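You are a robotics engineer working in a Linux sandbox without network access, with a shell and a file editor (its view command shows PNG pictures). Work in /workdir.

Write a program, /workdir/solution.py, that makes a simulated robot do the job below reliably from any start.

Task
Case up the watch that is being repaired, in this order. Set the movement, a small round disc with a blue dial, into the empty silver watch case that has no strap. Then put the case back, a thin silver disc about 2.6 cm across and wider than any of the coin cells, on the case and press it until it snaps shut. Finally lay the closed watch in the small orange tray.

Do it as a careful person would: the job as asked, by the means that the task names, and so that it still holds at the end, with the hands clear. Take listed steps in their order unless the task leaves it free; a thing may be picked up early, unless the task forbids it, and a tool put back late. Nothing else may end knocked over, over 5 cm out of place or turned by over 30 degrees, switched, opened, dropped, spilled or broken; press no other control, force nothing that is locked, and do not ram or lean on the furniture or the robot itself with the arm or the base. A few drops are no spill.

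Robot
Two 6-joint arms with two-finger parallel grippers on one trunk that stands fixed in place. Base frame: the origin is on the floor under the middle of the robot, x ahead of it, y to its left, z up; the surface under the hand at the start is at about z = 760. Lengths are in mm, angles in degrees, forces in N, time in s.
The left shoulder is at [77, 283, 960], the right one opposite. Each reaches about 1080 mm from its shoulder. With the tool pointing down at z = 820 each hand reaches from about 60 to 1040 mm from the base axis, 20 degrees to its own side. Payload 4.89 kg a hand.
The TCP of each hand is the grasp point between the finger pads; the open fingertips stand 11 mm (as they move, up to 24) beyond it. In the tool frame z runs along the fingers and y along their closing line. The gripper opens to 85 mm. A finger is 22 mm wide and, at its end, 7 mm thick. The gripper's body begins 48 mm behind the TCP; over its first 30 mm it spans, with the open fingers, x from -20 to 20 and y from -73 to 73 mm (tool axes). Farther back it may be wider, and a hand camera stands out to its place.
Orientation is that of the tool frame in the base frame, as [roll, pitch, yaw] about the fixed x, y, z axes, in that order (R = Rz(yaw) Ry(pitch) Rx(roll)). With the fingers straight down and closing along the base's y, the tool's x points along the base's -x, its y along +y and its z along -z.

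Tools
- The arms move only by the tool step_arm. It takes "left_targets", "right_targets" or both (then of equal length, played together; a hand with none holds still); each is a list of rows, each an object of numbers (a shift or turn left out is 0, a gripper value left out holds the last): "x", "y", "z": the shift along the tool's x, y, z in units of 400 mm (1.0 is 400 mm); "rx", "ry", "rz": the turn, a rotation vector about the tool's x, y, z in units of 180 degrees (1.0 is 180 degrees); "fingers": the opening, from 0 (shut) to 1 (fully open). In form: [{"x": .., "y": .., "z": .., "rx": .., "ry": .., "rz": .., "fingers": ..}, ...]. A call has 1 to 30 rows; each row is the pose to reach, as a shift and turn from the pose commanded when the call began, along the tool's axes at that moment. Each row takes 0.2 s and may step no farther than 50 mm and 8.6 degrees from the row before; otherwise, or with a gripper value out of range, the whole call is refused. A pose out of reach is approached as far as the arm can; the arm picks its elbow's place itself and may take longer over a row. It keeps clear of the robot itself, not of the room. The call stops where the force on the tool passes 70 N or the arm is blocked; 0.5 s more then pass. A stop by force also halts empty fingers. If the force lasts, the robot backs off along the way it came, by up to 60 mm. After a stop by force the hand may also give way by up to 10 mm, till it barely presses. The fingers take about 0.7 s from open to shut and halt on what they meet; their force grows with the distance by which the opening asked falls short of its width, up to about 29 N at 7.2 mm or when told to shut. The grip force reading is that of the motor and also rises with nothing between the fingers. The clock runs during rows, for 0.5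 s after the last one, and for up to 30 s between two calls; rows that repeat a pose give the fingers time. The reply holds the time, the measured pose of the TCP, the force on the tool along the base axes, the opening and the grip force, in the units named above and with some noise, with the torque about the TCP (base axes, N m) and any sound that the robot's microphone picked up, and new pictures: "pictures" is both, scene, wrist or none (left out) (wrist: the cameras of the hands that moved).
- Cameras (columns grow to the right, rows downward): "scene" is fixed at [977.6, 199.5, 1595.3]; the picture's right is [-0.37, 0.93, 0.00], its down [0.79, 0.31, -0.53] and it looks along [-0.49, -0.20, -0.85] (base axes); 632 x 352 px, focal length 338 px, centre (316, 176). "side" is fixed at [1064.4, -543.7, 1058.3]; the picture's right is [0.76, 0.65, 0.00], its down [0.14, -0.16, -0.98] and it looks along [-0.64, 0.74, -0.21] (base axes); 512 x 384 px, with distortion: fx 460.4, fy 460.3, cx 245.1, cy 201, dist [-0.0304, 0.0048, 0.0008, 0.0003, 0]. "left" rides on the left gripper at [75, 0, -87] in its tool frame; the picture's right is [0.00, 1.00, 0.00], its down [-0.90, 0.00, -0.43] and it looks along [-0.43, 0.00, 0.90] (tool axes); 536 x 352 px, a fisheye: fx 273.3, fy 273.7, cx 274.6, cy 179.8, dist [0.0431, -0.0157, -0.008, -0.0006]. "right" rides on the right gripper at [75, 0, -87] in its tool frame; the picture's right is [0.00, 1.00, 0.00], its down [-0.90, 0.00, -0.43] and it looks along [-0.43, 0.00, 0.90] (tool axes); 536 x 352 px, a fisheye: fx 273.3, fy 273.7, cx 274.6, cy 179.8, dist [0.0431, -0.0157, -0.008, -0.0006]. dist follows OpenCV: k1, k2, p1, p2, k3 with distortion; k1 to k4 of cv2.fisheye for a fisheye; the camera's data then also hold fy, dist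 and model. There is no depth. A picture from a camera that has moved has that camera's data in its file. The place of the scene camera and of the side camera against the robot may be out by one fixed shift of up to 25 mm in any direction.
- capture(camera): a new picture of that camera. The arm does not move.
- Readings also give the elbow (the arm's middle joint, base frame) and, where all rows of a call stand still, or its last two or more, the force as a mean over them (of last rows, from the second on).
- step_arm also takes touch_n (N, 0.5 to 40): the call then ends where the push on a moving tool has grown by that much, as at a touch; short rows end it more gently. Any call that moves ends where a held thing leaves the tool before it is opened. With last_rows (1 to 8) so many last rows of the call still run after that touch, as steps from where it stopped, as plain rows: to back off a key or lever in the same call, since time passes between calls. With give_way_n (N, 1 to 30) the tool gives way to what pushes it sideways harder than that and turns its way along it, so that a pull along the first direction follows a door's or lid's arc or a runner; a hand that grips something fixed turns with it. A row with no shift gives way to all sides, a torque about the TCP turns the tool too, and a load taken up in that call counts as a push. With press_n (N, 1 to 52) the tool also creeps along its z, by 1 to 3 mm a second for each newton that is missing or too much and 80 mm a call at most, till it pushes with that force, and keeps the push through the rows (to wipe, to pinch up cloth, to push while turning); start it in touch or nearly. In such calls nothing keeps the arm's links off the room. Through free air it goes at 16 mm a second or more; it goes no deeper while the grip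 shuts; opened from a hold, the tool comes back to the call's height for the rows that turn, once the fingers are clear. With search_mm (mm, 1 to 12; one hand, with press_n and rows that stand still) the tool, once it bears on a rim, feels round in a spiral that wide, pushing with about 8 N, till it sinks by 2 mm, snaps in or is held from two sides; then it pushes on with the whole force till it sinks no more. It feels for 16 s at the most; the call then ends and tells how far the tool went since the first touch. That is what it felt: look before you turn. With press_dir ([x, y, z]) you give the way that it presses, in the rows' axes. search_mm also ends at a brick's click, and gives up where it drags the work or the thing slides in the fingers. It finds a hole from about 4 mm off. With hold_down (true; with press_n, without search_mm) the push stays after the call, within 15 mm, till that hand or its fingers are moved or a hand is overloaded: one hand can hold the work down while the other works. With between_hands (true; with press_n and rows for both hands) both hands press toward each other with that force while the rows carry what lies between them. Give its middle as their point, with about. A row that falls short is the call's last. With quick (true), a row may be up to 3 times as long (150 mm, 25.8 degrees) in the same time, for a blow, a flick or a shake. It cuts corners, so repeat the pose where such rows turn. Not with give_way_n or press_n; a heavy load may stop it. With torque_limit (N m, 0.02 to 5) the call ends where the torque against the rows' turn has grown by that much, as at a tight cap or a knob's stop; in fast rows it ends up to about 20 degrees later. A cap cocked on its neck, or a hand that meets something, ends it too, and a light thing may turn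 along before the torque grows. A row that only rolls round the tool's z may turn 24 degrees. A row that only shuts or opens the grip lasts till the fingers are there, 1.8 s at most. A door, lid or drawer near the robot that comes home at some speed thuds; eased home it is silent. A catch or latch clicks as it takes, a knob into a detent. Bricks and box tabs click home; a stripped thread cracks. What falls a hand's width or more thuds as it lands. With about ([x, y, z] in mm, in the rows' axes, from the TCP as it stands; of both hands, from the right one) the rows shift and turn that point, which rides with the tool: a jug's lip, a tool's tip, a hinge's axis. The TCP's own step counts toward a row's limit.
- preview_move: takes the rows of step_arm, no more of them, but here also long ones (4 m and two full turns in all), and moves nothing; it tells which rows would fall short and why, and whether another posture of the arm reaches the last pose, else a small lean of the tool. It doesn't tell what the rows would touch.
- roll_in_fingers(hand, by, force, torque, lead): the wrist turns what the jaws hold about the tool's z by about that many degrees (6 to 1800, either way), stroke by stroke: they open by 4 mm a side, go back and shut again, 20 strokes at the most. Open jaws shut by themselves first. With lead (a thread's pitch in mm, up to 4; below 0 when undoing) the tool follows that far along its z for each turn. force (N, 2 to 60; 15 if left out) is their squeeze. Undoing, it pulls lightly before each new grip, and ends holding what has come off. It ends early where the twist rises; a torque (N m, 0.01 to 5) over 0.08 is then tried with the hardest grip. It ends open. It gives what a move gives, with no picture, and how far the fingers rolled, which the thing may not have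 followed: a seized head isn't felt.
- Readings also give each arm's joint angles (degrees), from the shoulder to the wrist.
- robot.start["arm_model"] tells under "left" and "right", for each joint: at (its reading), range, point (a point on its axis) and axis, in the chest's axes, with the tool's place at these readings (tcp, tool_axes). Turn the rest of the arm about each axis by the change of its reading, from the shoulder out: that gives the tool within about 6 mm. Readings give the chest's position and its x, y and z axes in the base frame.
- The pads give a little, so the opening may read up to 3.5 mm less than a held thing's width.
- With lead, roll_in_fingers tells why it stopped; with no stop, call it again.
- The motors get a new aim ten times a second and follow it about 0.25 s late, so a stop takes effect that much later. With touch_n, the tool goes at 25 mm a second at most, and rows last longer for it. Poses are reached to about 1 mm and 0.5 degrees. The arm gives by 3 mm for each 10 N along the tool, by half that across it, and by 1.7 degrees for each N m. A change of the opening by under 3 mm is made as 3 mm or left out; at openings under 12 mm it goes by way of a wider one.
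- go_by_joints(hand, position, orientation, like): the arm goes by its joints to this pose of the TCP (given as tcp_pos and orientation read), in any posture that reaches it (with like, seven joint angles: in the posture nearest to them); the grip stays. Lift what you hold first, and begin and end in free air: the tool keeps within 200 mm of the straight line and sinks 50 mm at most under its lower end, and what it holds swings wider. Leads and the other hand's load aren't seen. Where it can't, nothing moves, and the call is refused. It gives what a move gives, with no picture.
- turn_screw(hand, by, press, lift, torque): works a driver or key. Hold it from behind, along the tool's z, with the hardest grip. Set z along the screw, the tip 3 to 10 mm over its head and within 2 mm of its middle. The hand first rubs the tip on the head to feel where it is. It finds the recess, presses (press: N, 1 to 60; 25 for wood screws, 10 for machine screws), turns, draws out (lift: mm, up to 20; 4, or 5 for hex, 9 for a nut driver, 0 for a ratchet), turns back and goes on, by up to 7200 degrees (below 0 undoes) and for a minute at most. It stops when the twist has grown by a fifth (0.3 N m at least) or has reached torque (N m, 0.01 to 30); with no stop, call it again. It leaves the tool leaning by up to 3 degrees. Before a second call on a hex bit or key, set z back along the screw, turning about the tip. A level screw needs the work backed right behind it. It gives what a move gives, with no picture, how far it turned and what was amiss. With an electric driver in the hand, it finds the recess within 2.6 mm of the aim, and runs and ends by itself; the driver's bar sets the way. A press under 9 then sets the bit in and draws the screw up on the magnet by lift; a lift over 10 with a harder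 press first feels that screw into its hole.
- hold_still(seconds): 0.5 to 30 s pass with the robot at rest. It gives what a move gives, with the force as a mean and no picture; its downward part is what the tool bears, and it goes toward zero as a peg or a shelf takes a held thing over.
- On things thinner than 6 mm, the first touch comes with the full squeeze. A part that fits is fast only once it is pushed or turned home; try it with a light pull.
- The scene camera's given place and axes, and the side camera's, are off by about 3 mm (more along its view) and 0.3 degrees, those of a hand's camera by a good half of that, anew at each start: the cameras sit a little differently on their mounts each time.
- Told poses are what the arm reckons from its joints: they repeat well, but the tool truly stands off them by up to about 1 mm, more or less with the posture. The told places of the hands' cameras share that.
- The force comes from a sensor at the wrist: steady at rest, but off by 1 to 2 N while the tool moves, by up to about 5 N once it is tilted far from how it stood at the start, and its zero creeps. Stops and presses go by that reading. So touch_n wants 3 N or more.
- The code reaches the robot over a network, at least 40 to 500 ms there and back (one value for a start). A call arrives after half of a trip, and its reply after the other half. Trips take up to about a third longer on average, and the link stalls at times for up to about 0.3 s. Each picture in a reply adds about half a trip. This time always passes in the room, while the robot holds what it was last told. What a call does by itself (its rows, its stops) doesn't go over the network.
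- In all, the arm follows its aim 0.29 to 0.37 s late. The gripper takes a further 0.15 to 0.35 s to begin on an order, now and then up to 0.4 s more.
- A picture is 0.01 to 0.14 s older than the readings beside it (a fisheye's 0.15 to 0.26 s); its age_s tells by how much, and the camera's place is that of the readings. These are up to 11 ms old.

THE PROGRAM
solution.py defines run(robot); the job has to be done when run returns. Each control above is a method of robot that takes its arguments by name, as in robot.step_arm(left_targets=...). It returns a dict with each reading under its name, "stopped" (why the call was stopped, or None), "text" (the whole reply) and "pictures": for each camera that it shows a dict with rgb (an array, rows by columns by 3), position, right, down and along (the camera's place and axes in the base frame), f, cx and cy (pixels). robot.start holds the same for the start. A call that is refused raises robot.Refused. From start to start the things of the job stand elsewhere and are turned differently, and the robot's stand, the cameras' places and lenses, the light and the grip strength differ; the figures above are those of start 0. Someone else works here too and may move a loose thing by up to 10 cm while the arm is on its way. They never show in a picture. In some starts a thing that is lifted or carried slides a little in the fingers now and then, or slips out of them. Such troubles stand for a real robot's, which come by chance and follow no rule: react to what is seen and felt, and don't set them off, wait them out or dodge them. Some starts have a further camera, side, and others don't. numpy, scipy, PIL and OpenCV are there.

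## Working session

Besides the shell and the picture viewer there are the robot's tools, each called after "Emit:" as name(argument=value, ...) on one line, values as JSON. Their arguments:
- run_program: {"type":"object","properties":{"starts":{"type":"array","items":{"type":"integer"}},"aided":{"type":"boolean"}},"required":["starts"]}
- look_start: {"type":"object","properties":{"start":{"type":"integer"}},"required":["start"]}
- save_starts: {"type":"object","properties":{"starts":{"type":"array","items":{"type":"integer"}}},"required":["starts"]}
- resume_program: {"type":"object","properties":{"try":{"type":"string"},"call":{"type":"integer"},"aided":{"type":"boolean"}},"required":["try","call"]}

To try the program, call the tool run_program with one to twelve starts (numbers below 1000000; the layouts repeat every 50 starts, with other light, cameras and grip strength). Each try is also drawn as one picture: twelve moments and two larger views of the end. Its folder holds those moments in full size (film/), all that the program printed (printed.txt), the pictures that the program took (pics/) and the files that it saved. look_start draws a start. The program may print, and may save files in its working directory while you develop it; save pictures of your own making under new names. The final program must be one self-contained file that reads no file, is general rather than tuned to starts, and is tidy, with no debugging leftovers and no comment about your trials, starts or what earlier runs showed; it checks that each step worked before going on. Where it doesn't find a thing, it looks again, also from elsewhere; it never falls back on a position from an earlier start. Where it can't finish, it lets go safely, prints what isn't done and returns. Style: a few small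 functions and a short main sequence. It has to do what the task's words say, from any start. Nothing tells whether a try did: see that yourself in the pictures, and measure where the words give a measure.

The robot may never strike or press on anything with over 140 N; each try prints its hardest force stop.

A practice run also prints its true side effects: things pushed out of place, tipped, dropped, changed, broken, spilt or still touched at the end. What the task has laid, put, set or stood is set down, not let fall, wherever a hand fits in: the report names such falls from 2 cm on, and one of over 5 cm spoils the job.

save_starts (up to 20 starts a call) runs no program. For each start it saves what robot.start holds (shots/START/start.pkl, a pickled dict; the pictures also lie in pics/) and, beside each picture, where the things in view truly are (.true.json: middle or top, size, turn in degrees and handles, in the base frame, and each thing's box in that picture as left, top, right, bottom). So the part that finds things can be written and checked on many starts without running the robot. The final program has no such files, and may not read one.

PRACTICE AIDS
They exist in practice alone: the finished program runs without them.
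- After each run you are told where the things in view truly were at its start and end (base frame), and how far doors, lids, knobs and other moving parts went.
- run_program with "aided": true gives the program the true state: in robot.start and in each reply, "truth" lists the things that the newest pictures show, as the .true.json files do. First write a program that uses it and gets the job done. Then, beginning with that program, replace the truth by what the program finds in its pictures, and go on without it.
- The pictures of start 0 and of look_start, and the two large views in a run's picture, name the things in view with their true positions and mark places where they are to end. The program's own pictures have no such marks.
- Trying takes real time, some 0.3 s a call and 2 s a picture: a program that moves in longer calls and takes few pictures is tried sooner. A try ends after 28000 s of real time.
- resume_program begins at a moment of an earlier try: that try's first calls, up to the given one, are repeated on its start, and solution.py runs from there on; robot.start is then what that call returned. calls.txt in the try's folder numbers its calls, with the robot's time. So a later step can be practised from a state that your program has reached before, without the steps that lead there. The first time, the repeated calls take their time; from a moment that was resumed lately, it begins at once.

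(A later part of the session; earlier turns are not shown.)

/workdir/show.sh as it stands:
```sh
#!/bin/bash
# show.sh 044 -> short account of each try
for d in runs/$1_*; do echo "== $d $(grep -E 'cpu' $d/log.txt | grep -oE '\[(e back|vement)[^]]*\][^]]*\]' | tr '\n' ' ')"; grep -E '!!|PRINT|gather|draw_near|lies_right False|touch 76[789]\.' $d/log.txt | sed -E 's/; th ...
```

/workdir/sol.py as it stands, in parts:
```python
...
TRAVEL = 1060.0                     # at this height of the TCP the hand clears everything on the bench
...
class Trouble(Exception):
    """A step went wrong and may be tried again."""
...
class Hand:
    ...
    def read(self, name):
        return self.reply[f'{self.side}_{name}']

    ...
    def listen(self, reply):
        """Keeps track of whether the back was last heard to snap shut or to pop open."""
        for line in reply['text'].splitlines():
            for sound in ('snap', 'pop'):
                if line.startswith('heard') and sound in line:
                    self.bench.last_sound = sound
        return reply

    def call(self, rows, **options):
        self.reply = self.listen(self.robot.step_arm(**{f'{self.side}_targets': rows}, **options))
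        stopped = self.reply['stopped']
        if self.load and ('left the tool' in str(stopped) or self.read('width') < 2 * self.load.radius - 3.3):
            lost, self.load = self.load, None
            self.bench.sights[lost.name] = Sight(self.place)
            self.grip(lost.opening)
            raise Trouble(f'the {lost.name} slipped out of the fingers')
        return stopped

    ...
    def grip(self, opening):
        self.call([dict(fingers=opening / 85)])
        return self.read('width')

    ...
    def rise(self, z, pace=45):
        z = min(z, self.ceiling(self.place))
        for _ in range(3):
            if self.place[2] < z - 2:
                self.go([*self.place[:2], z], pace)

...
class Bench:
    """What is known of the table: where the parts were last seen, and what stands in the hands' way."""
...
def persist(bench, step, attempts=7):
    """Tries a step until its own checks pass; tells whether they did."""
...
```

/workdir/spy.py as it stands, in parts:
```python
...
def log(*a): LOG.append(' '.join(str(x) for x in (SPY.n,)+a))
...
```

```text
truly, at the end (base frame, mm): watch movement middle [440.0, -328.0, 769.0], turned -132.0 degrees; watch case well top [440.0, -328.0, 767.0], turned 150.0 degrees; watch case middle [440.0, -328.0, 767.0], turned -132.0 degrees; orange parts tray top [440.0, -327.0, 763.0], turned -38.0 degrees; lid middle [565.0, -425.0, 970.0], turned 90.0 degrees; water bottle middle [565.0, -425.0, 866.0], turned 90.0 degrees; case back middle [440.0, -328.0, 772.0], turned 72.0 degrees; lid middle [867.0, -334.0, 860.0], turned 170.0 degrees; parts tray middle [440.0, -327.0, 769.0], turned -42.0 degrees; small spray bottle trigger middle [823.0, -698.0, 940.0], turned to -0.0 degrees (shut 0.0, open 20.0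); eyeglass loupe middle [600.0, -250.0, 776.0], turned 90.0 degrees; scent bottle middle [790.0, -334.0, 809.0], turned 85.0 degrees; movement holder middle [575.0, -185.0, 765.0], turned 90.0 degrees; coin cell middle [666.0, -469.0, 766.0], turned -150.0 degrees; tester arm middle [597.0, -585.0, 819.0], turned to -0.0 degrees (shut 0.0, open 36.0); coin cell middle [695.0, -500.0, 765.0], turned -110.0 degrees
truly, parts that move: blue watch short strap turns from -100 (shut) to 35 (open) degrees: -0 at the start, -0 to -0 on the way, -0 at the end; press lever turns from -59 (shut) to 7 (open) degrees: 0 at the start, 0 to 0 on the way, 0 at the end; blue watch long strap turns from -100 (shut) to 35 (open) degrees: -0.1 at the start, -0.1 to -0.1 on the way, -0.1 at the end; cell box lid turns from 0 (shut) to 150 (open) degrees: -0 at the start, -0 to -0 on the way, -0 at the end; press ram slides from -14 (shut) to 2 (open) mm: 0 at the start, 0 to 0 on the way, 0 at the end; mint pack lid turns from 0 (shut) to 130 (open) degrees: -0 at the start, -0 to -0 on the way, -0 at the end; clove pack lid turns from 0 (shut) to 130 (open) degrees: 0 at the start, 0 to 0 on the way, 0 at the end; black watch long strap turns from -100 (shut) to 35 (open) degrees: -0.3 at the start, -0.3 to -0.3 on the way, -0.3 at the end
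267 The closed watch lies in the tray.

start 124: the program ran to its end; ended at 447 s after 308 calls; force stops 0; side effects: none; picture: runs/052_start124/film.png
truly, at the start (base frame, mm): watch movement middle [817.0, 109.0, 762.0], turned 90.0 degrees; watch case well top [429.0, 144.0, 763.0], turned -7.0 degrees; watch case middle [429.0, 144.0, 763.0], turned 71.0 degrees; orange parts tray top [450.0, -95.0, 763.0], turned 31.0 degrees; press lever middle [739.0, 266.0, 850.0], turned to 0.0 degrees (shut -59.0, open 7.0); lid middle [816.0, 439.0, 968.0], turned 70.0 degrees; worn strap middle [673.0, 378.0, 761.0], turned -10.0 degrees; lid middle [622.0, 488.0, 801.0], turned 76.0 degrees; leather strap middle [655.0, 412.0, 762.0], turned 158.0 degrees; worn strap end middle [693.0, 374.0, 761.0], turned to -0.0 degrees (shut -70.0, open 70.0); leather strap middle middle [681.0, 403.0, 762.0], turned to 0.0 degrees (shut -70.0, open 70.0); leather strap end middle [704.0, 393.0, 762.0], turned to 0.0 degrees (shut -70.0, open 70.0); parts bag middle [732.0, 339.0, 765.0], its own corners [[759.0, 325.0, 763.0], [756.0, 357.0, 765.0], [708.0, 354.0, 766.0], [709.0, 322.0, 767.0]], 100% lying open; worn strap middle [660.0, 447.0, 761.0], turned 79.0 degrees; case press middle [719.0, 241.0, 808.0], turned 52.0 degrees; press ram middle [705.0, 224.0, 801.0], slid to 0.0 (shut -14.0, open 2.0)
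truly, at the end (base frame, mm): watch movement middle [450.0, -94.0, 768.0], turned 68.0 degrees; watch case well top [450.0, -94.0, 767.0], turned -146.0 degrees; watch case middle [450.0, -94.0, 767.0], turned -68.0 degrees; orange parts tray top [450.0, -95.0, 763.0], turned 31.0 degrees; lid middle [515.0, -375.0, 970.0], turned 90.0 degrees; small spray bottle trigger middle [773.0, -648.0, 940.0], turned to -0.0 degrees (shut 0.0, open 20.0); case back middle [450.0, -94.0, 772.0], turned -41.0 degrees; lid middle [817.0, -284.0, 860.0], turned 170.0 degrees; parts tray middle [450.0, -95.0, 769.0], turned 27.0 degrees; movement holder middle [525.0, -135.0, 765.0], turned 90.0 degrees; eyeglass loupe middle [550.0, -200.0, 776.0], turned 90.0 degrees; water bottle middle [515.0, -375.0, 866.0], turned 90.0 degrees; black watch short strap middle [567.0, -42.0, 762.0], turned to 0.6 degrees (shut -100.0, open 35.0); small spray bottle middle [742.0, -648.0, 872.0], turned -180.0 degrees; short spring bar middle [533.0, 13.0, 765.0], turned 74.0 degrees; short spring bar middle [544.0, 13.0, 765.0], turned 60.0 degrees
truly, parts that move: press lever turns from -59 (shut) to 7 (open) degrees: 0 at the start, 0 to 0 on the way, 0 at the end; worn strap end turns from -70 (shut) to 70 (open) degrees: -0 at the start, -0 to -0 on the way, -0 at the end; leather strap middle turns from -70 (shut) to 70 (open) degrees: 0 at the start, 0 to 0 on the way, 0 at the end; leather strap end turns from -70 (shut) to 70 (open) degrees: 0 at the start, 0 to 0 on the way, 0 at the end; press ram slides from -14 (shut) to 2 (open) mm: 0 at the start, 0 to 0 on the way, 0 at the end; black watch short strap turns from -100 (shut) to 35 (open) degrees: 0.6 at the start, 0.6 to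 0.6 on the way, 0.6 at the end; resin watch short strap turns from -10 (shut) to 80 (open) degrees: 0 at the start, 0 to 0 on the way, 0 at the end; mint pack lid turns from 0 (shut) to 130 (open) degrees: -0 at the start, -0 to -0 on the way, -0 at the end
139 Trouble: the movement slipped out of the fingers.
308 The closed watch lies in the tray.

start 139: the program ran to its end; ended at 448 s after 314 calls; force stops 0; side effects: none; picture: runs/052_start139/film.png
truly, at the start (base frame, mm): watch movement middle [817.0, 59.0, 762.0], turned 90.0 degrees; watch case well top [296.0, 14.0, 763.0], turned -9.0 degrees; watch case middle [296.0, 14.0, 763.0], turned 69.0 degrees; orange parts tray top [409.0, -70.0, 763.0], turned -140.0 degrees; tape roll middle [683.0, -148.0, 784.0], turned 90.0 degrees; display stand middle [697.0, -175.0, 794.0], turned 52.0 degrees; eyeglass loupe middle [550.0, -250.0, 776.0], turned 90.0 degrees; movement holder middle [525.0, -185.0, 765.0], turned 90.0 degrees; black chronograph middle [624.0, -81.0, 766.0], turned 99.0 degrees; black watch short strap middle [567.0, -92.0, 762.0], turned to 0.6 degrees (shut -100.0, open 35.0); lid middle [622.0, 438.0, 801.0], turned 76.0 degrees; lid middle [816.0, 389.0, 968.0], turned 70.0 degrees; lid middle [515.0, -425.0, 970.0], turned 90.0 degrees; blue watch long strap middle [526.0, 344.0, 762.0], turned to -0.1 degrees (shut -100.0, open 35.0); stopped watch middle [520.0, 280.0, 765.0], turned 176.0 degrees; mesh strap middle [692.0, -79.0, 764.0], turned 70.0 degrees
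truly, at the end (base frame, mm): watch movement middle [409.0, -71.0, 769.0], turned 129.0 degrees; watch case well top [409.0, -71.0, 767.0], turned -135.0 degrees; watch case middle [409.0, -71.0, 767.0], turned -57.0 degrees; orange parts tray top [409.0, -70.0, 763.0], turned -140.0 degrees; lid middle [515.0, -425.0, 970.0], turned 90.0 degrees; lid middle [817.0, -334.0, 860.0], turned 170.0 degrees; case back middle [409.0, -71.0, 772.0], turned -33.0 degrees; parts tray middle [409.0, -70.0, 769.0], turned -144.0 degrees; small spray bottle trigger middle [773.0, -698.0, 940.0], turned to -0.0 degrees (shut 0.0, open 20.0); bar box lid middle [529.0, 0.0, 777.0], turned to -0.0 degrees (shut 0.0, open 170.0); movement holder middle [525.0, -185.0, 765.0], turned 90.0 degrees; short spring bar middle [533.0, -37.0, 765.0], turned 74.0 degrees; scent bottle middle [740.0, -334.0, 809.0], turned 85.0 degrees; short spring bar middle [544.0, -37.0, 765.0], turned 60.0 degrees; black watch short strap middle [567.0, -92.0, 762.0], turned to 0.6 degrees (shut -100.0, open 35.0); oil bottle middle [817.0, -334.0, 811.0], turned 170.0 degrees
truly, parts that move: black watch short strap turns from -100 (shut) to 35 (open) degrees: 0.6 at the start, 0.6 to 0.6 on the way, 0.6 at the end; blue watch long strap turns from -100 (shut) to 35 (open) degrees: -0.1 at the start, -0.1 to -0.1 on the way, -0.1 at the end; press lever turns from -59 (shut) to 7 (open) degrees: 0 at the start, 0 to 0 on the way, 0 at the end; black watch long strap turns from -100 (shut) to 35 (open) degrees: -0.3 at the start, -0.3 to -0.3 on the way, -0.3 at the end; bar box lid turns from 0 (shut) to 170 (open) degrees: -0 at the start, -0 to -0 on the way, -0 at the end; clove pack lid turns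 from 0 (shut) to 130 (open) degrees: 0 at the start, 0 to 0 on the way, 0 at the end; mint pack lid turns from 0 (shut) to 130 (open) degrees: -0 at the start, -0 to -0 on the way, -0 at the end; resin watch short strap turns from -10 (shut) to 80 (open) degrees: 0 at the start, 0 to 0 on the way, 0 at the end
139 Trouble: the movement slipped out of the fingers.
314 The closed watch lies in the tray.

start 101: the program ran to its end; ended at 452 s after 281 calls; force stops 0; side effects: none; picture: runs/052_start101/film.png
truly, at the start (base frame, mm): watch movement middle [817.0, 109.0, 762.0], turned 90.0 degrees; watch case well top [382.0, 306.0, 763.0], turned 27.0 degrees; watch case middle [382.0, 306.0, 763.0], turned 105.0 degrees; orange parts tray top [380.0, -202.0, 763.0], turned -163.0 degrees; display stand middle [697.0, -125.0, 794.0], turned 52.0 degrees; tape roll middle [683.0, -98.0, 784.0], turned 90.0 degrees; lid middle [817.0, -284.0, 860.0], turned 170.0 degrees; scent bottle middle [740.0, -284.0, 809.0], turned 85.0 degrees; eyeglass loupe middle [550.0, -200.0, 776.0], turned 90.0 degrees; blue watch long strap middle [526.0, 394.0, 762.0], turned to -0.1 degrees (shut -100.0, open 35.0); lid middle [622.0, 488.0, 801.0], turned 76.0 degrees; frosted cap middle [794.0, -254.0, 772.0], turned 90.0 degrees; red nozzle middle [745.0, -69.0, 764.0], turned 155.0 degrees; oil bottle middle [817.0, -284.0, 811.0], turned 170.0 degrees; paper receipt middle [809.0, -179.0, 760.0], its own corners [[759.0, -204.0, 760.0], [807.0, -235.0, 760.0], [860.0, -153.0, 760.0], [812.0, -122.0, 760.0]], 100% lying open; stopped watch middle [520.0, 330.0, 765.0], turned 176.0 degrees
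truly, at the end (base frame, mm): watch movement middle [381.0, -203.0, 769.0], turned 1.0 degrees; watch case well top [381.0, -203.0, 767.0], turned 33.0 degrees; watch case middle [381.0, -203.0, 767.0], turned 111.0 degrees; orange parts tray top [380.0, -202.0, 763.0], turned -162.0 degrees; lid middle [515.0, -375.0, 970.0], turned 90.0 degrees; case back middle [381.0, -203.0, 772.0], turned 111.0 degrees; water bottle middle [515.0, -375.0, 866.0], turned 90.0 degrees; parts tray middle [380.0, -202.0, 769.0], turned -166.0 degrees; small spray bottle trigger middle [773.0, -648.0, 940.0], turned to -0.0 degrees (shut 0.0, open 20.0); eyeglass loupe middle [550.0, -200.0, 776.0], turned 90.0 degrees; movement holder middle [525.0, -135.0, 765.0], turned 90.0 degrees; lid middle [817.0, -284.0, 860.0], turned 170.0 degrees; plastic beaker middle [515.0, -460.0, 815.0], turned 90.0 degrees; small spray bottle middle [742.0, -648.0, 872.0], turned -180.0 degrees; scent bottle middle [740.0, -284.0, 809.0], turned 85.0 degrees; red watch short strap middle [774.0, -413.0, 762.0], turned to -0.0 degrees (shut -100.0, open 35.0)
truly, parts that move: blue watch long strap turns from -100 (shut) to 35 (open) degrees: -0.1 at the start, -0.1 to -0.1 on the way, -0.1 at the end; blue watch short strap turns from -100 (shut) to 35 (open) degrees: -0 at the start, -0 to -0 on the way, -0 at the end; mint pack lid turns from 0 (shut) to 130 (open) degrees: -0 at the start, -0 to -0 on the way, -0 at the end; press lever turns from -59 (shut) to 7 (open) degrees: 0 at the start, 0 to 0 on the way, 0 at the end; resin watch short strap turns from -10 (shut) to 80 (open) degrees: 0 at the start, 0 to 0 on the way, 0 at the end; clove pack lid turns from 0 (shut) to 130 (open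) degrees: 0 at the start, 0 to 0 on the way, 0 at the end; black watch short strap turns from -100 (shut) to 35 (open) degrees: 0.6 at the start, 0.6 to 0.6 on the way, 0.6 at the end; resin watch long strap turns from -10 (shut) to 80 (open) degrees: -0 at the start, -0 to -0 on the way, -0 at the end
281 The closed watch lies in the tray.

start 103: the program ran to its end; ended at 374 s after 255 calls; force stops 0; side effects: none; picture: runs/052_start103/film.png
truly, at the start (base frame, mm): watch movement middle [817.0, 59.0, 762.0], turned 90.0 degrees; watch case well top [433.0, -77.0, 763.0], turned -32.0 degrees; watch case middle [433.0, -77.0, 763.0], turned 46.0 degrees; orange parts tray top [413.0, 24.0, 763.0], turned -56.0 degrees; press lever middle [738.0, 217.0, 850.0], turned to 0.0 degrees (shut -59.0, open 7.0); lid middle [816.0, 389.0, 968.0], turned 70.0 degrees; mobile phone middle [761.0, 179.0, 826.0], turned 51.0 degrees; drink bottle middle [816.0, 389.0, 866.0], turned 70.0 degrees; worn strap middle [673.0, 328.0, 761.0], turned -9.0 degrees; case press middle [719.0, 191.0, 808.0], turned 52.0 degrees; worn strap end middle [693.0, 325.0, 761.0], turned to -0.0 degrees (shut -70.0, open 70.0); tape roll middle [683.0, -147.0, 784.0], turned 90.0 degrees; press ram middle [705.0, 174.0, 801.0], slid to 0.0 (shut -14.0, open 2.0); parts bag middle [732.0, 289.0, 765.0], its own corners [[758.0, 275.0, 763.0], [756.0, 308.0, 765.0], [708.0, 304.0, 766.0], [709.0, 272.0, 767.0]], 100% lying open; leather strap end middle [704.0, 343.0, 762.0], turned to 0.0 degrees (shut -70.0, open 70.0); leather strap middle middle [680.0, 353.0, 762.0], turned to 0.0 degrees (shut -70.0, open 70.0)
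truly, at the end (base frame, mm): watch movement middle [414.0, 25.0, 768.0], turned 155.0 degrees; watch case well top [414.0, 25.0, 767.0], turned -48.0 degrees; watch case middle [414.0, 25.0, 767.0], turned 30.0 degrees; orange parts tray top [413.0, 24.0, 763.0], turned -56.0 degrees; lid middle [515.0, -425.0, 970.0], turned 90.0 degrees; lid middle [817.0, -333.0, 860.0], turned 170.0 degrees; case back middle [414.0, 25.0, 772.0], turned 57.0 degrees; bar box lid middle [529.0, 0.0, 777.0], turned to -0.0 degrees (shut 0.0, open 170.0); parts tray middle [413.0, 24.0, 769.0], turned -60.0 degrees; small spray bottle trigger middle [773.0, -698.0, 940.0], turned to -0.0 degrees (shut 0.0, open 20.0); spring bar box middle [528.0, 0.0, 768.0], turned 90.0 degrees; medium spring bar middle [533.0, -1.0, 765.0], turned 102.0 degrees; medium spring bar middle [544.0, -1.0, 765.0], turned 88.0 degrees; short spring bar middle [533.0, -37.0, 765.0], turned 74.0 degrees; scent bottle middle [740.0, -334.0, 809.0], turned 85.0 degrees; short spring bar middle [544.0, -37.0, 765.0], turned 60.0 degrees
truly, parts that move: press lever turns from -59 (shut) to 7 (open) degrees: 0 at the start, 0 to 0 on the way, 0 at the end; worn strap end turns from -70 (shut) to 70 (open) degrees: -0 at the start, -0 to -0 on the way, -0 at the end; press ram slides from -14 (shut) to 2 (open) mm: 0 at the start, 0 to 0 on the way, 0 at the end; leather strap end turns from -70 (shut) to 70 (open) degrees: 0 at the start, 0 to 0 on the way, 0 at the end; leather strap middle turns from -70 (shut) to 70 (open) degrees: 0 at the start, 0 to 0 on the way, 0 at the end; black watch short strap turns from -100 (shut) to 35 (open) degrees: 0.6 at the start, 0.6 to 0.6 on the way, 0.6 at the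 end; clove pack lid turns from 0 (shut) to 130 (open) degrees: 0 at the start, 0 to 0 on the way, 0 at the end; mint pack lid turns from 0 (shut) to 130 (open) degrees: -0 at the start, -0 to -0 on the way, -0 at the end
255 The closed watch lies in the tray.

start 104: the program ran to its end; ended at 569 s after 394 calls; force stops 0; side effects: none; picture: runs/052_start104/film.png
truly, at the start (base frame, mm): watch movement middle [817.0, 159.0, 762.0], turned 90.0 degrees; watch case well top [455.0, 264.0, 763.0], turned 62.0 degrees; watch case middle [455.0, 264.0, 763.0], turned 140.0 degrees; orange parts tray top [320.0, -75.0, 763.0], turned -63.0 degrees; lid middle [515.0, -325.0, 970.0], turned 90.0 degrees; eyeglass loupe middle [550.0, -150.0, 776.0], turned 90.0 degrees; movement holder middle [525.0, -85.0, 765.0], turned 90.0 degrees; lid middle [622.0, 538.0, 801.0], turned 76.0 degrees; tape roll middle [683.0, -48.0, 784.0], turned 90.0 degrees; blue watch long strap middle [526.0, 444.0, 762.0], turned to -0.1 degrees (shut -100.0, open 35.0); display stand middle [697.0, -75.0, 794.0], turned 52.0 degrees; black watch short strap middle [567.0, 8.0, 762.0], turned to 0.6 degrees (shut -100.0, open 35.0); clear tub middle [622.0, 538.0, 781.0], turned 76.0 degrees; water bottle middle [515.0, -325.0, 866.0], turned 90.0 degrees; black chronograph middle [624.0, 19.0, 766.0], turned 99.0 degrees; stopped watch middle [520.0, 380.0, 765.0], turned 176.0 degrees
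truly, at the end (base frame, mm): watch movement middle [321.0, -76.0, 769.0], turned -115.0 degrees; watch case well top [321.0, -76.0, 767.0], turned 122.0 degrees; watch case middle [321.0, -76.0, 767.0], turned -160.0 degrees; orange parts tray top [320.0, -76.0, 763.0], turned -63.0 degrees; small spray bottle trigger middle [773.0, -598.0, 940.0], turned to -0.0 degrees (shut 0.0, open 20.0); lid middle [515.0, -325.0, 970.0], turned 90.0 degrees; case back middle [321.0, -76.0, 772.0], turned 143.0 degrees; parts tray middle [320.0, -76.0, 769.0], turned -67.0 degrees; small spray bottle middle [742.0, -598.0, 872.0], turned 180.0 degrees; lid middle [817.0, -234.0, 860.0], turned 170.0 degrees; movement holder middle [525.0, -85.0, 765.0], turned 90.0 degrees; tester arm middle [547.0, -485.0, 819.0], turned to -0.0 degrees (shut 0.0, open 36.0); button cell middle [674.0, -400.0, 765.0], turned -30.0 degrees; polishing cloth middle [691.0, -497.0, 763.0], its own corners [[750.0, -553.0, 763.0], [743.0, -444.0, 765.0], [635.0, -443.0, 764.0], [641.0, -552.0, 764.0]], 100% lying open; button cell middle [674.0, -369.0, 765.0], turned 10.0 degrees; coin cell middle [645.0, -400.0, 765.0], turned -110.0 degrees
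truly, parts that move: blue watch long strap turns from -100 (shut) to 35 (open) degrees: -0.1 at the start, -0.1 to -0.1 on the way, -0.1 at the end; black watch short strap turns from -100 (shut) to 35 (open) degrees: 0.6 at the start, 0.6 to 0.6 on the way, 0.6 at the end; bar box lid turns from 0 (shut) to 170 (open) degrees: -0 at the start, -0 to -0 on the way, -0 at the end; press lever turns from -59 (shut) to 7 (open) degrees: 0 at the start, 0 to 0 on the way, 0 at the end; resin watch short strap turns from -10 (shut) to 80 (open) degrees: 0 at the start, 0 to 0 on the way, 0 at the end; mint pack lid turns from 0 (shut) to 130 (open) degrees: -0 at the start, -0 to -0 on the way, -0 at the end; clove pack lid turns from 0 (shut) to 130 (open) degrees: 0 at the start, 0 to 0 on the way, 0 at the end; resin watch long strap turns from -10 (shut) to 80 (open) degrees: -0 at the start, -0 to -0 on the way, -0 at the end
280 Trouble: the back did not snap shut.
334 Trouble: the watch case slipped out of the fingers.
394 The closed watch lies in the tray.

start 111: the program ran to its end; ended at 476 s after 319 calls; force stops 1, the hardest at 70 N; side effects: none; picture: runs/052_start111/film.png
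truly, at the start (base frame, mm): watch movement middle [867.0, 109.0, 762.0], turned 90.0 degrees; watch case well top [325.0, 81.0, 763.0], turned 65.0 degrees; watch case middle [325.0, 81.0, 763.0], turned 143.0 degrees; orange parts tray top [412.0, -345.0, 763.0], turned -19.0 degrees; lid middle [565.0, -375.0, 970.0], turned 90.0 degrees; lid middle [867.0, -283.0, 860.0], turned 170.0 degrees; scent bottle middle [790.0, -284.0, 809.0], turned 85.0 degrees; water bottle middle [565.0, -375.0, 866.0], turned 90.0 degrees; oil bottle middle [867.0, -283.0, 811.0], turned 170.0 degrees; stopped watch middle [570.0, 330.0, 765.0], turned 176.0 degrees; blue watch short strap middle [568.0, 277.0, 762.0], turned to -0.0 degrees (shut -100.0, open 35.0); button cell middle [695.0, -419.0, 765.0], turned -70.0 degrees; brown watch short strap middle [824.0, -367.0, 762.0], turned to -0.0 degrees (shut -100.0, open 35.0); coin cell middle [666.0, -419.0, 766.0], turned -150.0 degrees; frosted cap middle [844.0, -253.0, 772.0], turned 90.0 degrees; blue watch long strap middle [576.0, 394.0, 762.0], turned to -0.1 degrees (shut -100.0, open 35.0)
truly, at the end (base frame, mm): watch movement middle [412.0, -346.0, 768.0], turned -161.0 degrees; watch case well top [412.0, -346.0, 767.0], turned 170.0 degrees; watch case middle [412.0, -346.0, 767.0], turned -112.0 degrees; orange parts tray top [412.0, -345.0, 763.0], turned -19.0 degrees; lid middle [565.0, -375.0, 970.0], turned 90.0 degrees; water bottle middle [565.0, -375.0, 866.0], turned 90.0 degrees; case back middle [412.0, -346.0, 772.0], turned -124.0 degrees; parts tray middle [412.0, -345.0, 769.0], turned -23.0 degrees; small spray bottle trigger middle [823.0, -648.0, 940.0], turned to -0.0 degrees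 (shut 0.0, open 20.0); plastic beaker middle [565.0, -460.0, 815.0], turned 90.0 degrees; lid middle [867.0, -283.0, 860.0], turned 170.0 degrees; eyeglass loupe middle [600.0, -200.0, 776.0], turned 90.0 degrees; tester arm middle [597.0, -535.0, 819.0], turned to -0.0 degrees (shut 0.0, open 36.0); small spray bottle middle [792.0, -648.0, 872.0], turned -180.0 degrees; button cell middle [724.0, -450.0, 765.0], turned -30.0 degrees; coin cell middle [695.0, -450.0, 765.0], turned -110.0 degrees
truly, parts that move: blue watch short strap turns from -100 (shut) to 35 (open) degrees: -0 at the start, -0 to -0 on the way, -0 at the end; brown watch short strap turns from -100 (shut) to 35 (open) degrees: -0 at the start, -0 to -0 on the way, -0 at the end; blue watch long strap turns from -100 (shut) to 35 (open) degrees: -0.1 at the start, -0.1 to -0.1 on the way, -0.1 at the end; cell box lid turns from 0 (shut) to 150 (open) degrees: -0 at the start, -0 to -0 on the way, -0 at the end; press lever turns from -59 (shut) to 7 (open) degrees: 0 at the start, 0 to 0 on the way, 0 at the end; mint pack lid turns from 0 (shut) to 130 (open) degrees: -0 at the start, -0 to -0 on the way, -0 at the end; clove pack lid turns from 0 (shut) to 130 (open) degrees: 0 at the start, 0 to 0 on the way, 0 at the end; black watch short strap turns from -100 (shut) to 35 (open) degrees: 0.6 at the start, 0.6 to 0.6 on the way, 0.6 at the end
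260 Trouble: the watch case slipped out of the fingers.
319 The closed watch lies in the tray.

start 117: the program ran to its end; ended at 455 s after 275 calls; force stops 0; side effects: none; picture: runs/052_start117/film.png
truly, at the start (base frame, mm): watch movement middle [867.0, 28.0, 762.0], turned 24.0 degrees; watch case well top [418.0, -108.0, 763.0], turned 26.0 degrees; watch case middle [418.0, -108.0, 763.0], turned 104.0 degrees; orange parts tray top [445.0, -390.0, 763.0], turned 90.0 degrees; lid middle [565.0, -425.0, 970.0], turned 90.0 degrees; water bottle middle [565.0, -425.0, 866.0], turned 90.0 degrees; eyeglass loupe middle [600.0, -250.0, 776.0], turned 90.0 degrees; plastic beaker middle [565.0, -510.0, 815.0], turned 90.0 degrees; bar box lid middle [579.0, 0.0, 777.0], turned to -0.0 degrees (shut 0.0, open 170.0); button cell middle [637.0, -469.0, 767.0], turned 130.0 degrees; coin cell middle [666.0, -469.0, 766.0], turned -150.0 degrees; spring bar box middle [578.0, 0.0, 768.0], turned 90.0 degrees; heart mirror middle [696.0, 101.0, 773.0], turned 90.0 degrees; parts tray middle [445.0, -390.0, 769.0], turned 86.0 degrees; button cell middle [637.0, -500.0, 767.0], turned 90.0 degrees; scent bottle middle [790.0, -334.0, 809.0], turned 85.0 degrees
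truly, at the end (base frame, mm): watch movement middle [443.0, -390.0, 768.0], turned 135.0 degrees; watch case well top [443.0, -390.0, 767.0], turned 117.0 degrees; watch case middle [443.0, -390.0, 767.0], turned -165.0 degrees; orange parts tray top [445.0, -390.0, 763.0], turned 90.0 degrees; lid middle [565.0, -425.0, 970.0], turned 90.0 degrees; water bottle middle [565.0, -425.0, 866.0], turned 90.0 degrees; case back middle [443.0, -390.0, 772.0], turned 180.0 degrees; parts tray middle [445.0, -390.0, 769.0], turned 86.0 degrees; plastic beaker middle [565.0, -510.0, 815.0], turned 90.0 degrees; eyeglass loupe middle [600.0, -250.0, 776.0], turned 90.0 degrees; button cell middle [637.0, -469.0, 767.0], turned 130.0 degrees; movement holder middle [575.0, -185.0, 765.0], turned 90.0 degrees; lid middle [867.0, -333.0, 860.0], turned 170.0 degrees; button cell middle [637.0, -500.0, 767.0], turned 90.0 degrees; tester arm middle [597.0, -585.0, 819.0], turned to -0.0 degrees (shut 0.0, open 36.0); coin cell middle [666.0, -469.0, 766.0], turned -150.0 degrees
truly, parts that move: bar box lid turns from 0 (shut) to 170 (open) degrees: -0 at the start, -0 to -0 on the way, -0 at the end; blue watch short strap turns from -100 (shut) to 35 (open) degrees: -0 at the start, -0 to -0 on the way, -0 at the end; cell box lid turns from 0 (shut) to 150 (open) degrees: -0 at the start, -0 to -0 on the way, -0 at the end; tester arm turns from 0 (shut) to 36 (open) degrees: -0 at the start, -0 to -0 on the way, -0 at the end; mint pack lid turns from 0 (shut) to 130 (open) degrees: -0 at the start, -0 to -0 on the way, -0 at the end; clove pack lid turns from 0 (shut) to 130 (open) degrees: 0 at the start, 0 to 0 on the way, 0 at the end; black watch long strap turns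 from -100 (shut) to 35 (open) degrees: -0.3 at the start, -0.3 to -0.3 on the way, -0.3 at the end; black watch short strap turns from -100 (shut) to 35 (open) degrees: 0.6 at the start, 0.6 to 0.6 on the way, 0.6 at the end
275 The closed watch lies in the tray.

start 132: the program ran to its end; ended at 403 s after 265 calls; force stops 0; side effects: none; picture: runs/052_start132/film.png
truly, at the start (base frame, mm): watch movement middle [801.0, 127.0, 762.0], turned 8.0 degrees; watch case well top [289.0, 251.0, 763.0], turned -121.0 degrees; watch case middle [289.0, 251.0, 763.0], turned -43.0 degrees; orange parts tray top [310.0, -296.0, 763.0], turned 23.0 degrees; lid middle [515.0, -325.0, 970.0], turned 90.0 degrees; water bottle middle [515.0, -325.0, 866.0], turned 90.0 degrees; lid middle [817.0, -234.0, 860.0], turned 170.0 degrees; scent bottle middle [740.0, -234.0, 809.0], turned 85.0 degrees; press lever middle [739.0, 316.0, 850.0], turned to 0.0 degrees (shut -59.0, open 7.0); button cell middle [645.0, -369.0, 765.0], turned -70.0 degrees; coin cell middle [616.0, -369.0, 766.0], turned -150.0 degrees; button cell middle [587.0, -369.0, 767.0], turned 130.0 degrees; oil bottle middle [817.0, -234.0, 811.0], turned 170.0 degrees; cell tray middle [630.0, -385.0, 765.0], turned 90.0 degrees; press ram middle [705.0, 274.0, 801.0], slid to 0.0 (shut -14.0, open 2.0); coin cell middle [645.0, -400.0, 765.0], turned -110.0 degrees
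truly, at the end (base frame, mm): watch movement middle [309.0, -294.0, 768.0], turned -20.0 degrees; watch case well top [309.0, -294.0, 767.0], turned -149.0 degrees; watch case middle [309.0, -294.0, 767.0], turned -71.0 degrees; orange parts tray top [310.0, -296.0, 763.0], turned 23.0 degrees; case back middle [309.0, -294.0, 772.0], turned 62.0 degrees; parts tray middle [310.0, -296.0, 769.0], turned 19.0 degrees; water bottle middle [515.0, -325.0, 866.0], turned 90.0 degrees; plastic beaker middle [515.0, -410.0, 815.0], turned 90.0 degrees; lid middle [515.0, -325.0, 970.0], turned 90.0 degrees; small spray bottle trigger middle [773.0, -598.0, 940.0], turned to -0.0 degrees (shut 0.0, open 20.0); tester arm middle [547.0, -485.0, 819.0], turned to -0.0 degrees (shut 0.0, open 36.0); button cell middle [587.0, -369.0, 767.0], turned 130.0 degrees; button cell middle [587.0, -400.0, 767.0], turned 90.0 degrees; small spray bottle middle [742.0, -598.0, 872.0], turned -180.0 degrees; cell tester middle [565.0, -505.0, 783.0], turned 90.0 degrees; eyeglass loupe middle [550.0, -150.0, 776.0], turned 90.0 degrees
truly, parts that move: press lever turns from -59 (shut) to 7 (open) degrees: 0 at the start, 0 to 0 on the way, 0 at the end; press ram slides from -14 (shut) to 2 (open) mm: 0 at the start, 0 to 0 on the way, 0 at the end; cell box lid turns from 0 (shut) to 150 (open) degrees: -0 at the start, -0 to -0 on the way, -0 at the end; mint pack lid turns from 0 (shut) to 130 (open) degrees: -0 at the start, -0 to -0 on the way, -0 at the end; clove pack lid turns from 0 (shut) to 130 (open) degrees: 0 at the start, 0 to 0 on the way, 0 at the end; resin watch short strap turns from -10 (shut) to 80 (open) degrees: 0 at the start, 0 to 0 on the way, 0 at the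 end; resin watch long strap turns from -10 (shut) to 80 (open) degrees: -0 at the start, -0 to -0 on the way, -0 at the end; leather strap end turns from -70 (shut) to 70 (open) degrees: 0 at the start, 0 to 0 on the way, 0 at the end
265 The closed watch lies in the tray.
```

```bash
cd /workdir && ./show.sh 052 | sed -E 's/ \[[0-9. ,-]+\] \[[0-9. ,-]*\]?//g'
```

```text
== runs/052_start100 [e back [458.0, -42.0, 772.0] y128.0 t0] [vement [458.0, -42.0, 769.0] y125.0 t6] 
171 touch 767.08|231 touch 769.45|235 !! None ['heard: snap']|243 touch 768.24|280 PRINT The closed watch lies in the tray.|
== runs/052_start101 [e back [381.0, -203.0, 772.0] y111.0 t0] [vement [381.0, -203.0, 769.0] y1.0 t6] 
168 touch 767.03|231 touch 769.57|234 !! None ['heard: snap']|242 touch 768.35|281 PRINT The closed watch lies in the tray.|
== runs/052_start103 [e back [414.0, 25.0, 772.0] y57.0 t0] [vement [414.0, 25.0, 768.0] y155.0 t5] 
205 touch 769.38|210 !! None ['heard: snap']|218 touch 768.06|255 PRINT The closed watch lies in the tray.|
== runs/052_start104 [e back [321.0, -76.0, 772.0] y143.0 t0] [vement [321.0, -76.0, 769.0] y-115.0 t6] 
232 touch 769.01|250 touch 768.93|280 gather case back|280 PRINT Trouble: the back did not snap shut.|295 touch 769.12|300 !! None ['heard: snap']|308 touch 767.60|333 !!  (left hand): the held thing left the tool  []|334 PRINT Trouble: the watch case slipped out of the fingers.|394 PRINT The closed watch lies in the tray.|
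== runs/052_start107 [e back [422.0, -179.0, 772.0] y78.0 t0] [vement [422.0, -179.0, 768.0] y140.0 t5] 
217 touch 769.54|227 !! None ['heard: snap']|234 touch 768.36|272 PRINT The closed watch lies in the tray.|
== runs/052_start109 [vement [391.0, 102.0, 769.0] y169.0 t6] [e back [391.0, 102.0, 772.0] y68.0 t0] 
230 touch 768.98|233 !! None ['heard: snap']|241 touch 767.84|278 PRINT The closed watch lies in the tray.|
== runs/052_start111 [vement [412.0, -346.0, 768.0] y-161.0 t5] [e back [412.0, -346.0, 772.0] y-124.0 t0] 
221 touch 769.09|226 !!  (left hand): the force on the tool passed its limit at 70 N (the readings ['heard: snap']|234 touch 767.68|259 !!  (left hand): the held thing left the tool  []|260 PRINT Trouble: the watch case slipped out of the fingers.|319 PRINT The closed watch lies in the tray.|
== runs/052_start115 [e back [440.0, -328.0, 772.0] y72.0 t0] [vement [440.0, -328.0, 769.0] y-132.0 t6] 
216 touch 769.26|220 !! None ['heard: snap']|228 touch 768.15|267 PRINT The closed watch lies in the tray.|
== runs/052_start117 [e back [443.0, -390.0, 772.0] y180.0 t0] [vement [443.0, -390.0, 768.0] y135.0 t5] 
224 touch 769.44|228 !! None ['heard: snap']|236 touch 768.02|275 PRINT The closed watch lies in the tray.|
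== runs/052_start124 [vement [450.0, -94.0, 768.0] y68.0 t5] [e back [450.0, -94.0, 772.0] y-41.0 t0] 
138 !!  (left hand): the held thing left the tool []|139 PRINT Trouble: the movement slipped out of the fingers.|256 touch 769.42|261 !! None ['heard: snap']|269 touch 768.07|308 PRINT The closed watch lies in the tray.|
== runs/052_start132 [e back [309.0, -294.0, 772.0] y62.0 t0] [vement [309.0, -294.0, 768.0] y-20.0 t4] 
217 touch 769.20|219 !! None ['heard: snap']|226 touch 768.29|265 PRINT The closed watch lies in the tray.|
== runs/052_start139 [e back [409.0, -71.0, 772.0] y-33.0 t0] [vement [409.0, -71.0, 769.0] y129.0 t6] 
138 !!  (left hand): the held thing left the tool []|139 PRINT Trouble: the movement slipped out of the fingers.|251 touch 768.90|255 !! None ['heard: snap']|263 !!  (left hand): the force on the tool changed by as much as was asked; the  ['heard: pop']|263 touch 768.86|267 !! None ['heard: snap']|275 touch 767.88|314 PRINT The closed watch lies in the tray.|
```

```bash
cd /workdir; grep -l "case back slipped" runs/*/printed.txt; grep -h "slipped" runs/*/printed.txt | sed 's/^[0-9]* //' | sort | uniq -c
```

```text
runs/034_start20/printed.txt
runs/039_start10/printed.txt
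      2 Trouble: the case back slipped out of the fingers.
      4 Trouble: the closed watch slipped out of the fingers.
      7 Trouble: the movement slipped out of the fingers.
      6 Trouble: the watch case slipped out of the fingers.
```

```bash
cd /workdir && python3 - <<'E'
s=open('sol.py').read()
old="""        self.reply = self.listen(self.robot.step_arm(**{f'{self.side}_targets': rows}, **options))
"""
new="""        try:
            self.reply = self.listen(self.robot.step_arm(**{f'{self.side}_targets': rows}, **options))
        except self.robot.Refused as refusal:
            raise Trouble(f'a move was refused: {refusal}') from refusal
"""
assert old in s
open('sol.py','w').write(s.replace(old,new))
E
cat x14.py xh.py; cat runs/034_start20/printed.txt; grep -n -E '!!|PRINT' runs/034_start20/log.txt | cut -c1-200 | head
```

```text
def _run(robot):
    b,h=setup(robot,'left',FIX)
    b.views=[];b.surveys=1;b.last_sound='snap'
    b.sights={'orange tray':Sight(np.array([395.,49])),'watch case':Sight(np.array([394.,48]))}
    log(persist(b,lay_in_tray));persist(b,stand_clear)
FIX=-0.06,0.02,-0.07,-1.01,-1.12,-3.41


# ---- experiment helpers
def setup(robot,side,fix):
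    b=Bench(robot);h=b.hands[side=='left'];b.hand=h;h.fix=np.array(fix);return b,h
def true(n):
    t=SPY.T[n];return np.array(t.get('centre',t.get('top')),float)
def raw(h,rows,**o):
    h.reply=h.robot.step_arm(**{h.side+'_targets':rows},**o);return h.reply['stopped']
159 Trouble: the movement slipped out of the fingers.
245 Trouble: the case back slipped out of the fingers.
357 Trouble: the left hand was stopped: stopped in row 8 (left hand): the held thing left the tool; the commanded pose is now the measured one.
508 Trouble: the case back was not found.
637 Trouble: the case back was not found.
763 Trouble: the case back was not found.
891 Trouble: the right hand cannot get there.
903 Trouble: the right hand cannot get there.
904 Not done: putting the back on, pressing it shut, laying the watch in the tray.
22:159 !! stopped in row 22 (left hand): the held thing left the tool; the commanded pose is now the [] [350.1, 96.5, 796.6] [330.6, -679.7, 1100.8]
23:159 PRINT Trouble: the movement slipped out of the fingers.
58:245 PRINT Trouble: the case back slipped out of the fingers.
69:357 !! stopped in row 8 (left hand): the held thing left the tool; the commanded pose is now the  ['heard: thud'] [297.6, 417.8, 1100.4] [329.0, -680.3, 1100.2]
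70:357 PRINT Trouble: the left hand was stopped: stopped in row 8 (left hand): the held thing left the tool; the commanded pose is now the measured one.
94:508 PRINT Trouble: the case back was not found.
119:637 PRINT Trouble: the case back was not found.
142:763 PRINT Trouble: the case back was not found.
162:891 PRINT Trouble: the right hand cannot get there.
168:903 PRINT Trouble: the right hand cannot get there.
```

```bash
cd /workdir && sed -n 50,66p runs/034_start20/log.txt | cut -c1-220; cat > x15.py <<'E'

def _run(robot):
    b=Bench(robot)
    b.hand.grip(34);b.hand.rise(TRAVEL)
    steps=[(Bench.survey,'survey'),(set_back,'back'),(press_shut,'press'),(lay_in_tray,'tray')]
    while steps and persist(b,steps[0][0]): steps.pop(0)
    persist(b,stand_clear);log('left',[n for _,n in steps])
E
cat sol.py spy.py xh.py x15.py > solution.py
```

```text
225 candidates case back 26 [[368.0, 217.0], [794.0, -260.0], [824.0, -371.0]]
230 fit_circle   z770.5 R13.15 -> [365.76 221.34] r13.00 sh0.72
230 recognise case back [365.76 221.34 770.5 ] [e back [365.0, 220.0, 771.0] y90.0 t0]
234 fit_circle   z770.5 R13.15 -> [365.7  220.75] r13.30 sh0.82
234 recognise case back [365.7  220.75 770.5 ] [e back [365.0, 220.0, 771.0] y90.0 t0]
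234 inspect_disc left case back guess [368. 217.] axis,yaw (66, np.int64(-95)) hand [362.3 181.8 808.1] [179.9, -0.1, 85.0]
240 touch 759.22 at [365.9 220.5 783.4] off [ 0.2  -0.25]
243 pick case back w26.0 hang 20.0
245 PRINT Trouble: the case back slipped out of the fingers.
252 fit_circle   z770.5 R13.15 -> [333.06 -44.4 ] r13.17 sh0.09
252 fit_circle   z761.0 R13.15 -> [335.91 -45.32] r13.62 sh0.16
252 recognise case back None [e back [347.0, -58.0, 802.0] y145.0 t91]
252 inspect_disc left case back guess [327.9 -44.2] axis,yaw None hand [352.8 -61.4 829.9] [180.0, -0.1, 144.9]
268 candidates case back 5 [[539.0, -44.0], [516.0, 91.0], [514.0, 15.0]]
272 fit_circle   z770.5 R13.15 -> [300.63 -27.02] r12.77 sh0.62
272 fit_circle   z761.0 R13.15 -> [302.72 -29.06] r12.63 sh0.73
272 recognise case back None [e back [330.0, -24.0, 799.0] y-179.0 t92]
```

Emit:
resume_program(try="034_start20", call=245, aided=true)

```text
start 20: the program ran to its end; ended at 819 s after 379 calls; force stops 0; side effects: tweezers tipped; tweezers was pushed out of place; picture: runs/053_start20/film.png
truly, at the start (base frame, mm): watch movement middle [645.0, 268.0, 762.0], turned 24.0 degrees; watch case well top [279.0, 62.0, 763.0], turned 73.0 degrees; watch case middle [279.0, 62.0, 763.0], turned 151.0 degrees; orange parts tray top [389.0, -378.0, 763.0], turned 113.0 degrees; blue watch short strap middle [518.0, 277.0, 762.0], turned to -0.0 degrees (shut -100.0, open 35.0); stopped watch middle [520.0, 330.0, 765.0], turned 176.0 degrees; cell box lid middle [656.0, 216.0, 781.0], turned to -0.0 degrees (shut 0.0, open 150.0); lid middle [515.0, -375.0, 970.0], turned 90.0 degrees; press lever middle [739.0, 266.0, 850.0], turned to 0.0 degrees (shut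 -59.0, open 7.0); heart mirror middle [646.0, 151.0, 773.0], turned 90.0 degrees; cell box middle [656.0, 216.0, 770.0], turned 82.0 degrees; press ram middle [705.0, 224.0, 801.0], slid to 0.0 (shut -14.0, open 2.0); blue watch long strap middle [526.0, 394.0, 762.0], turned to -0.1 degrees (shut -100.0, open 35.0); case press middle [719.0, 241.0, 808.0], turned 52.0 degrees; mobile phone middle [761.0, 228.0, 826.0], turned 51.0 degrees; case back middle [365.0, 220.0, 771.0], turned 90.0 degrees
truly, at the end (base frame, mm): watch movement middle [299.0, -31.0, 765.0], turned 2.0 degrees; watch case well top [299.0, -31.0, 763.0], turned 53.0 degrees; watch case middle [299.0, -31.0, 763.0], turned 131.0 degrees; orange parts tray top [389.0, -378.0, 763.0], turned 113.0 degrees; drink bottle middle [816.0, 439.0, 866.0], turned 70.0 degrees; case back middle [325.0, -51.0, 761.0], turned 139.0 degrees; press lever middle [739.0, 266.0, 850.0], turned to 0.1 degrees (shut -59.0, open 7.0); lid middle [622.0, 488.0, 801.0], turned 76.0 degrees; resin watch short strap middle [818.0, 388.0, 796.0], turned to 0.0 degrees (shut -10.0, open 80.0); clear bag middle [741.0, 415.0, 767.0], its own corners [[771.0, 350.0, 763.0], [813.0, 407.0, 765.0], [712.0, 479.0, 767.0], [671.0, 420.0, 768.0]], 100% lying open; resin watch long strap middle [860.0, 386.0, 797.0], turned to -0.0 degrees (shut -10.0, open 80.0); rose watch middle [733.0, 436.0, 764.0], turned 55.0 degrees; rose watch short strap middle [708.0, 449.0, 762.0], turned to -0.0 degrees (shut -100.0, open 35.0); rose watch long strap middle [760.0, 416.0, 762.0], turned to -0.0 degrees (shut -100.0, open 35.0); steel watch head middle [760.0, 398.0, 764.0], turned 54.0 degrees; leather strap end middle [704.0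, 393.0, 762.0], turned to 0.0 degrees (shut -70.0, open 70.0)
truly, parts that move: blue watch short strap turns from -100 (shut) to 35 (open) degrees: -0 at the start, -0 to -0 on the way, -0 at the end; cell box lid turns from 0 (shut) to 150 (open) degrees: -0 at the start, -0 to -0 on the way, -0 at the end; press lever turns from -59 (shut) to 7 (open) degrees: 0 at the start, 0 to 0.1 on the way, 0.1 at the end; press ram slides from -14 (shut) to 2 (open) mm: 0 at the start, 0 to 0 on the way, 0 at the end; blue watch long strap turns from -100 (shut) to 35 (open) degrees: -0.1 at the start, -0.1 to -0.1 on the way, -0.1 at the end; black watch short strap turns from -100 (shut) to 35 (open) degrees: 0.6 at the start, 0.6 to 0.6 on the way, 0.6 at the end; bar box lid turns from 0 (shut) to 170 (open) degrees: -0 at the start, -0 to -0 on the way, -0 at the end; mint pack lid turns from 0 (shut) to 130 (open) degrees: -0 at the start, -0 to -0 on the way, -0 at the end
268 Trouble: the fingers missed the case back.
286 Trouble: the fingers missed the case back.
304 Trouble: the fingers missed the case back.
323 Trouble: the fingers missed the case back.
342 Trouble: the fingers missed the case back.
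360 Trouble: the fingers missed the case back.
378 Trouble: the fingers missed the case back.
```

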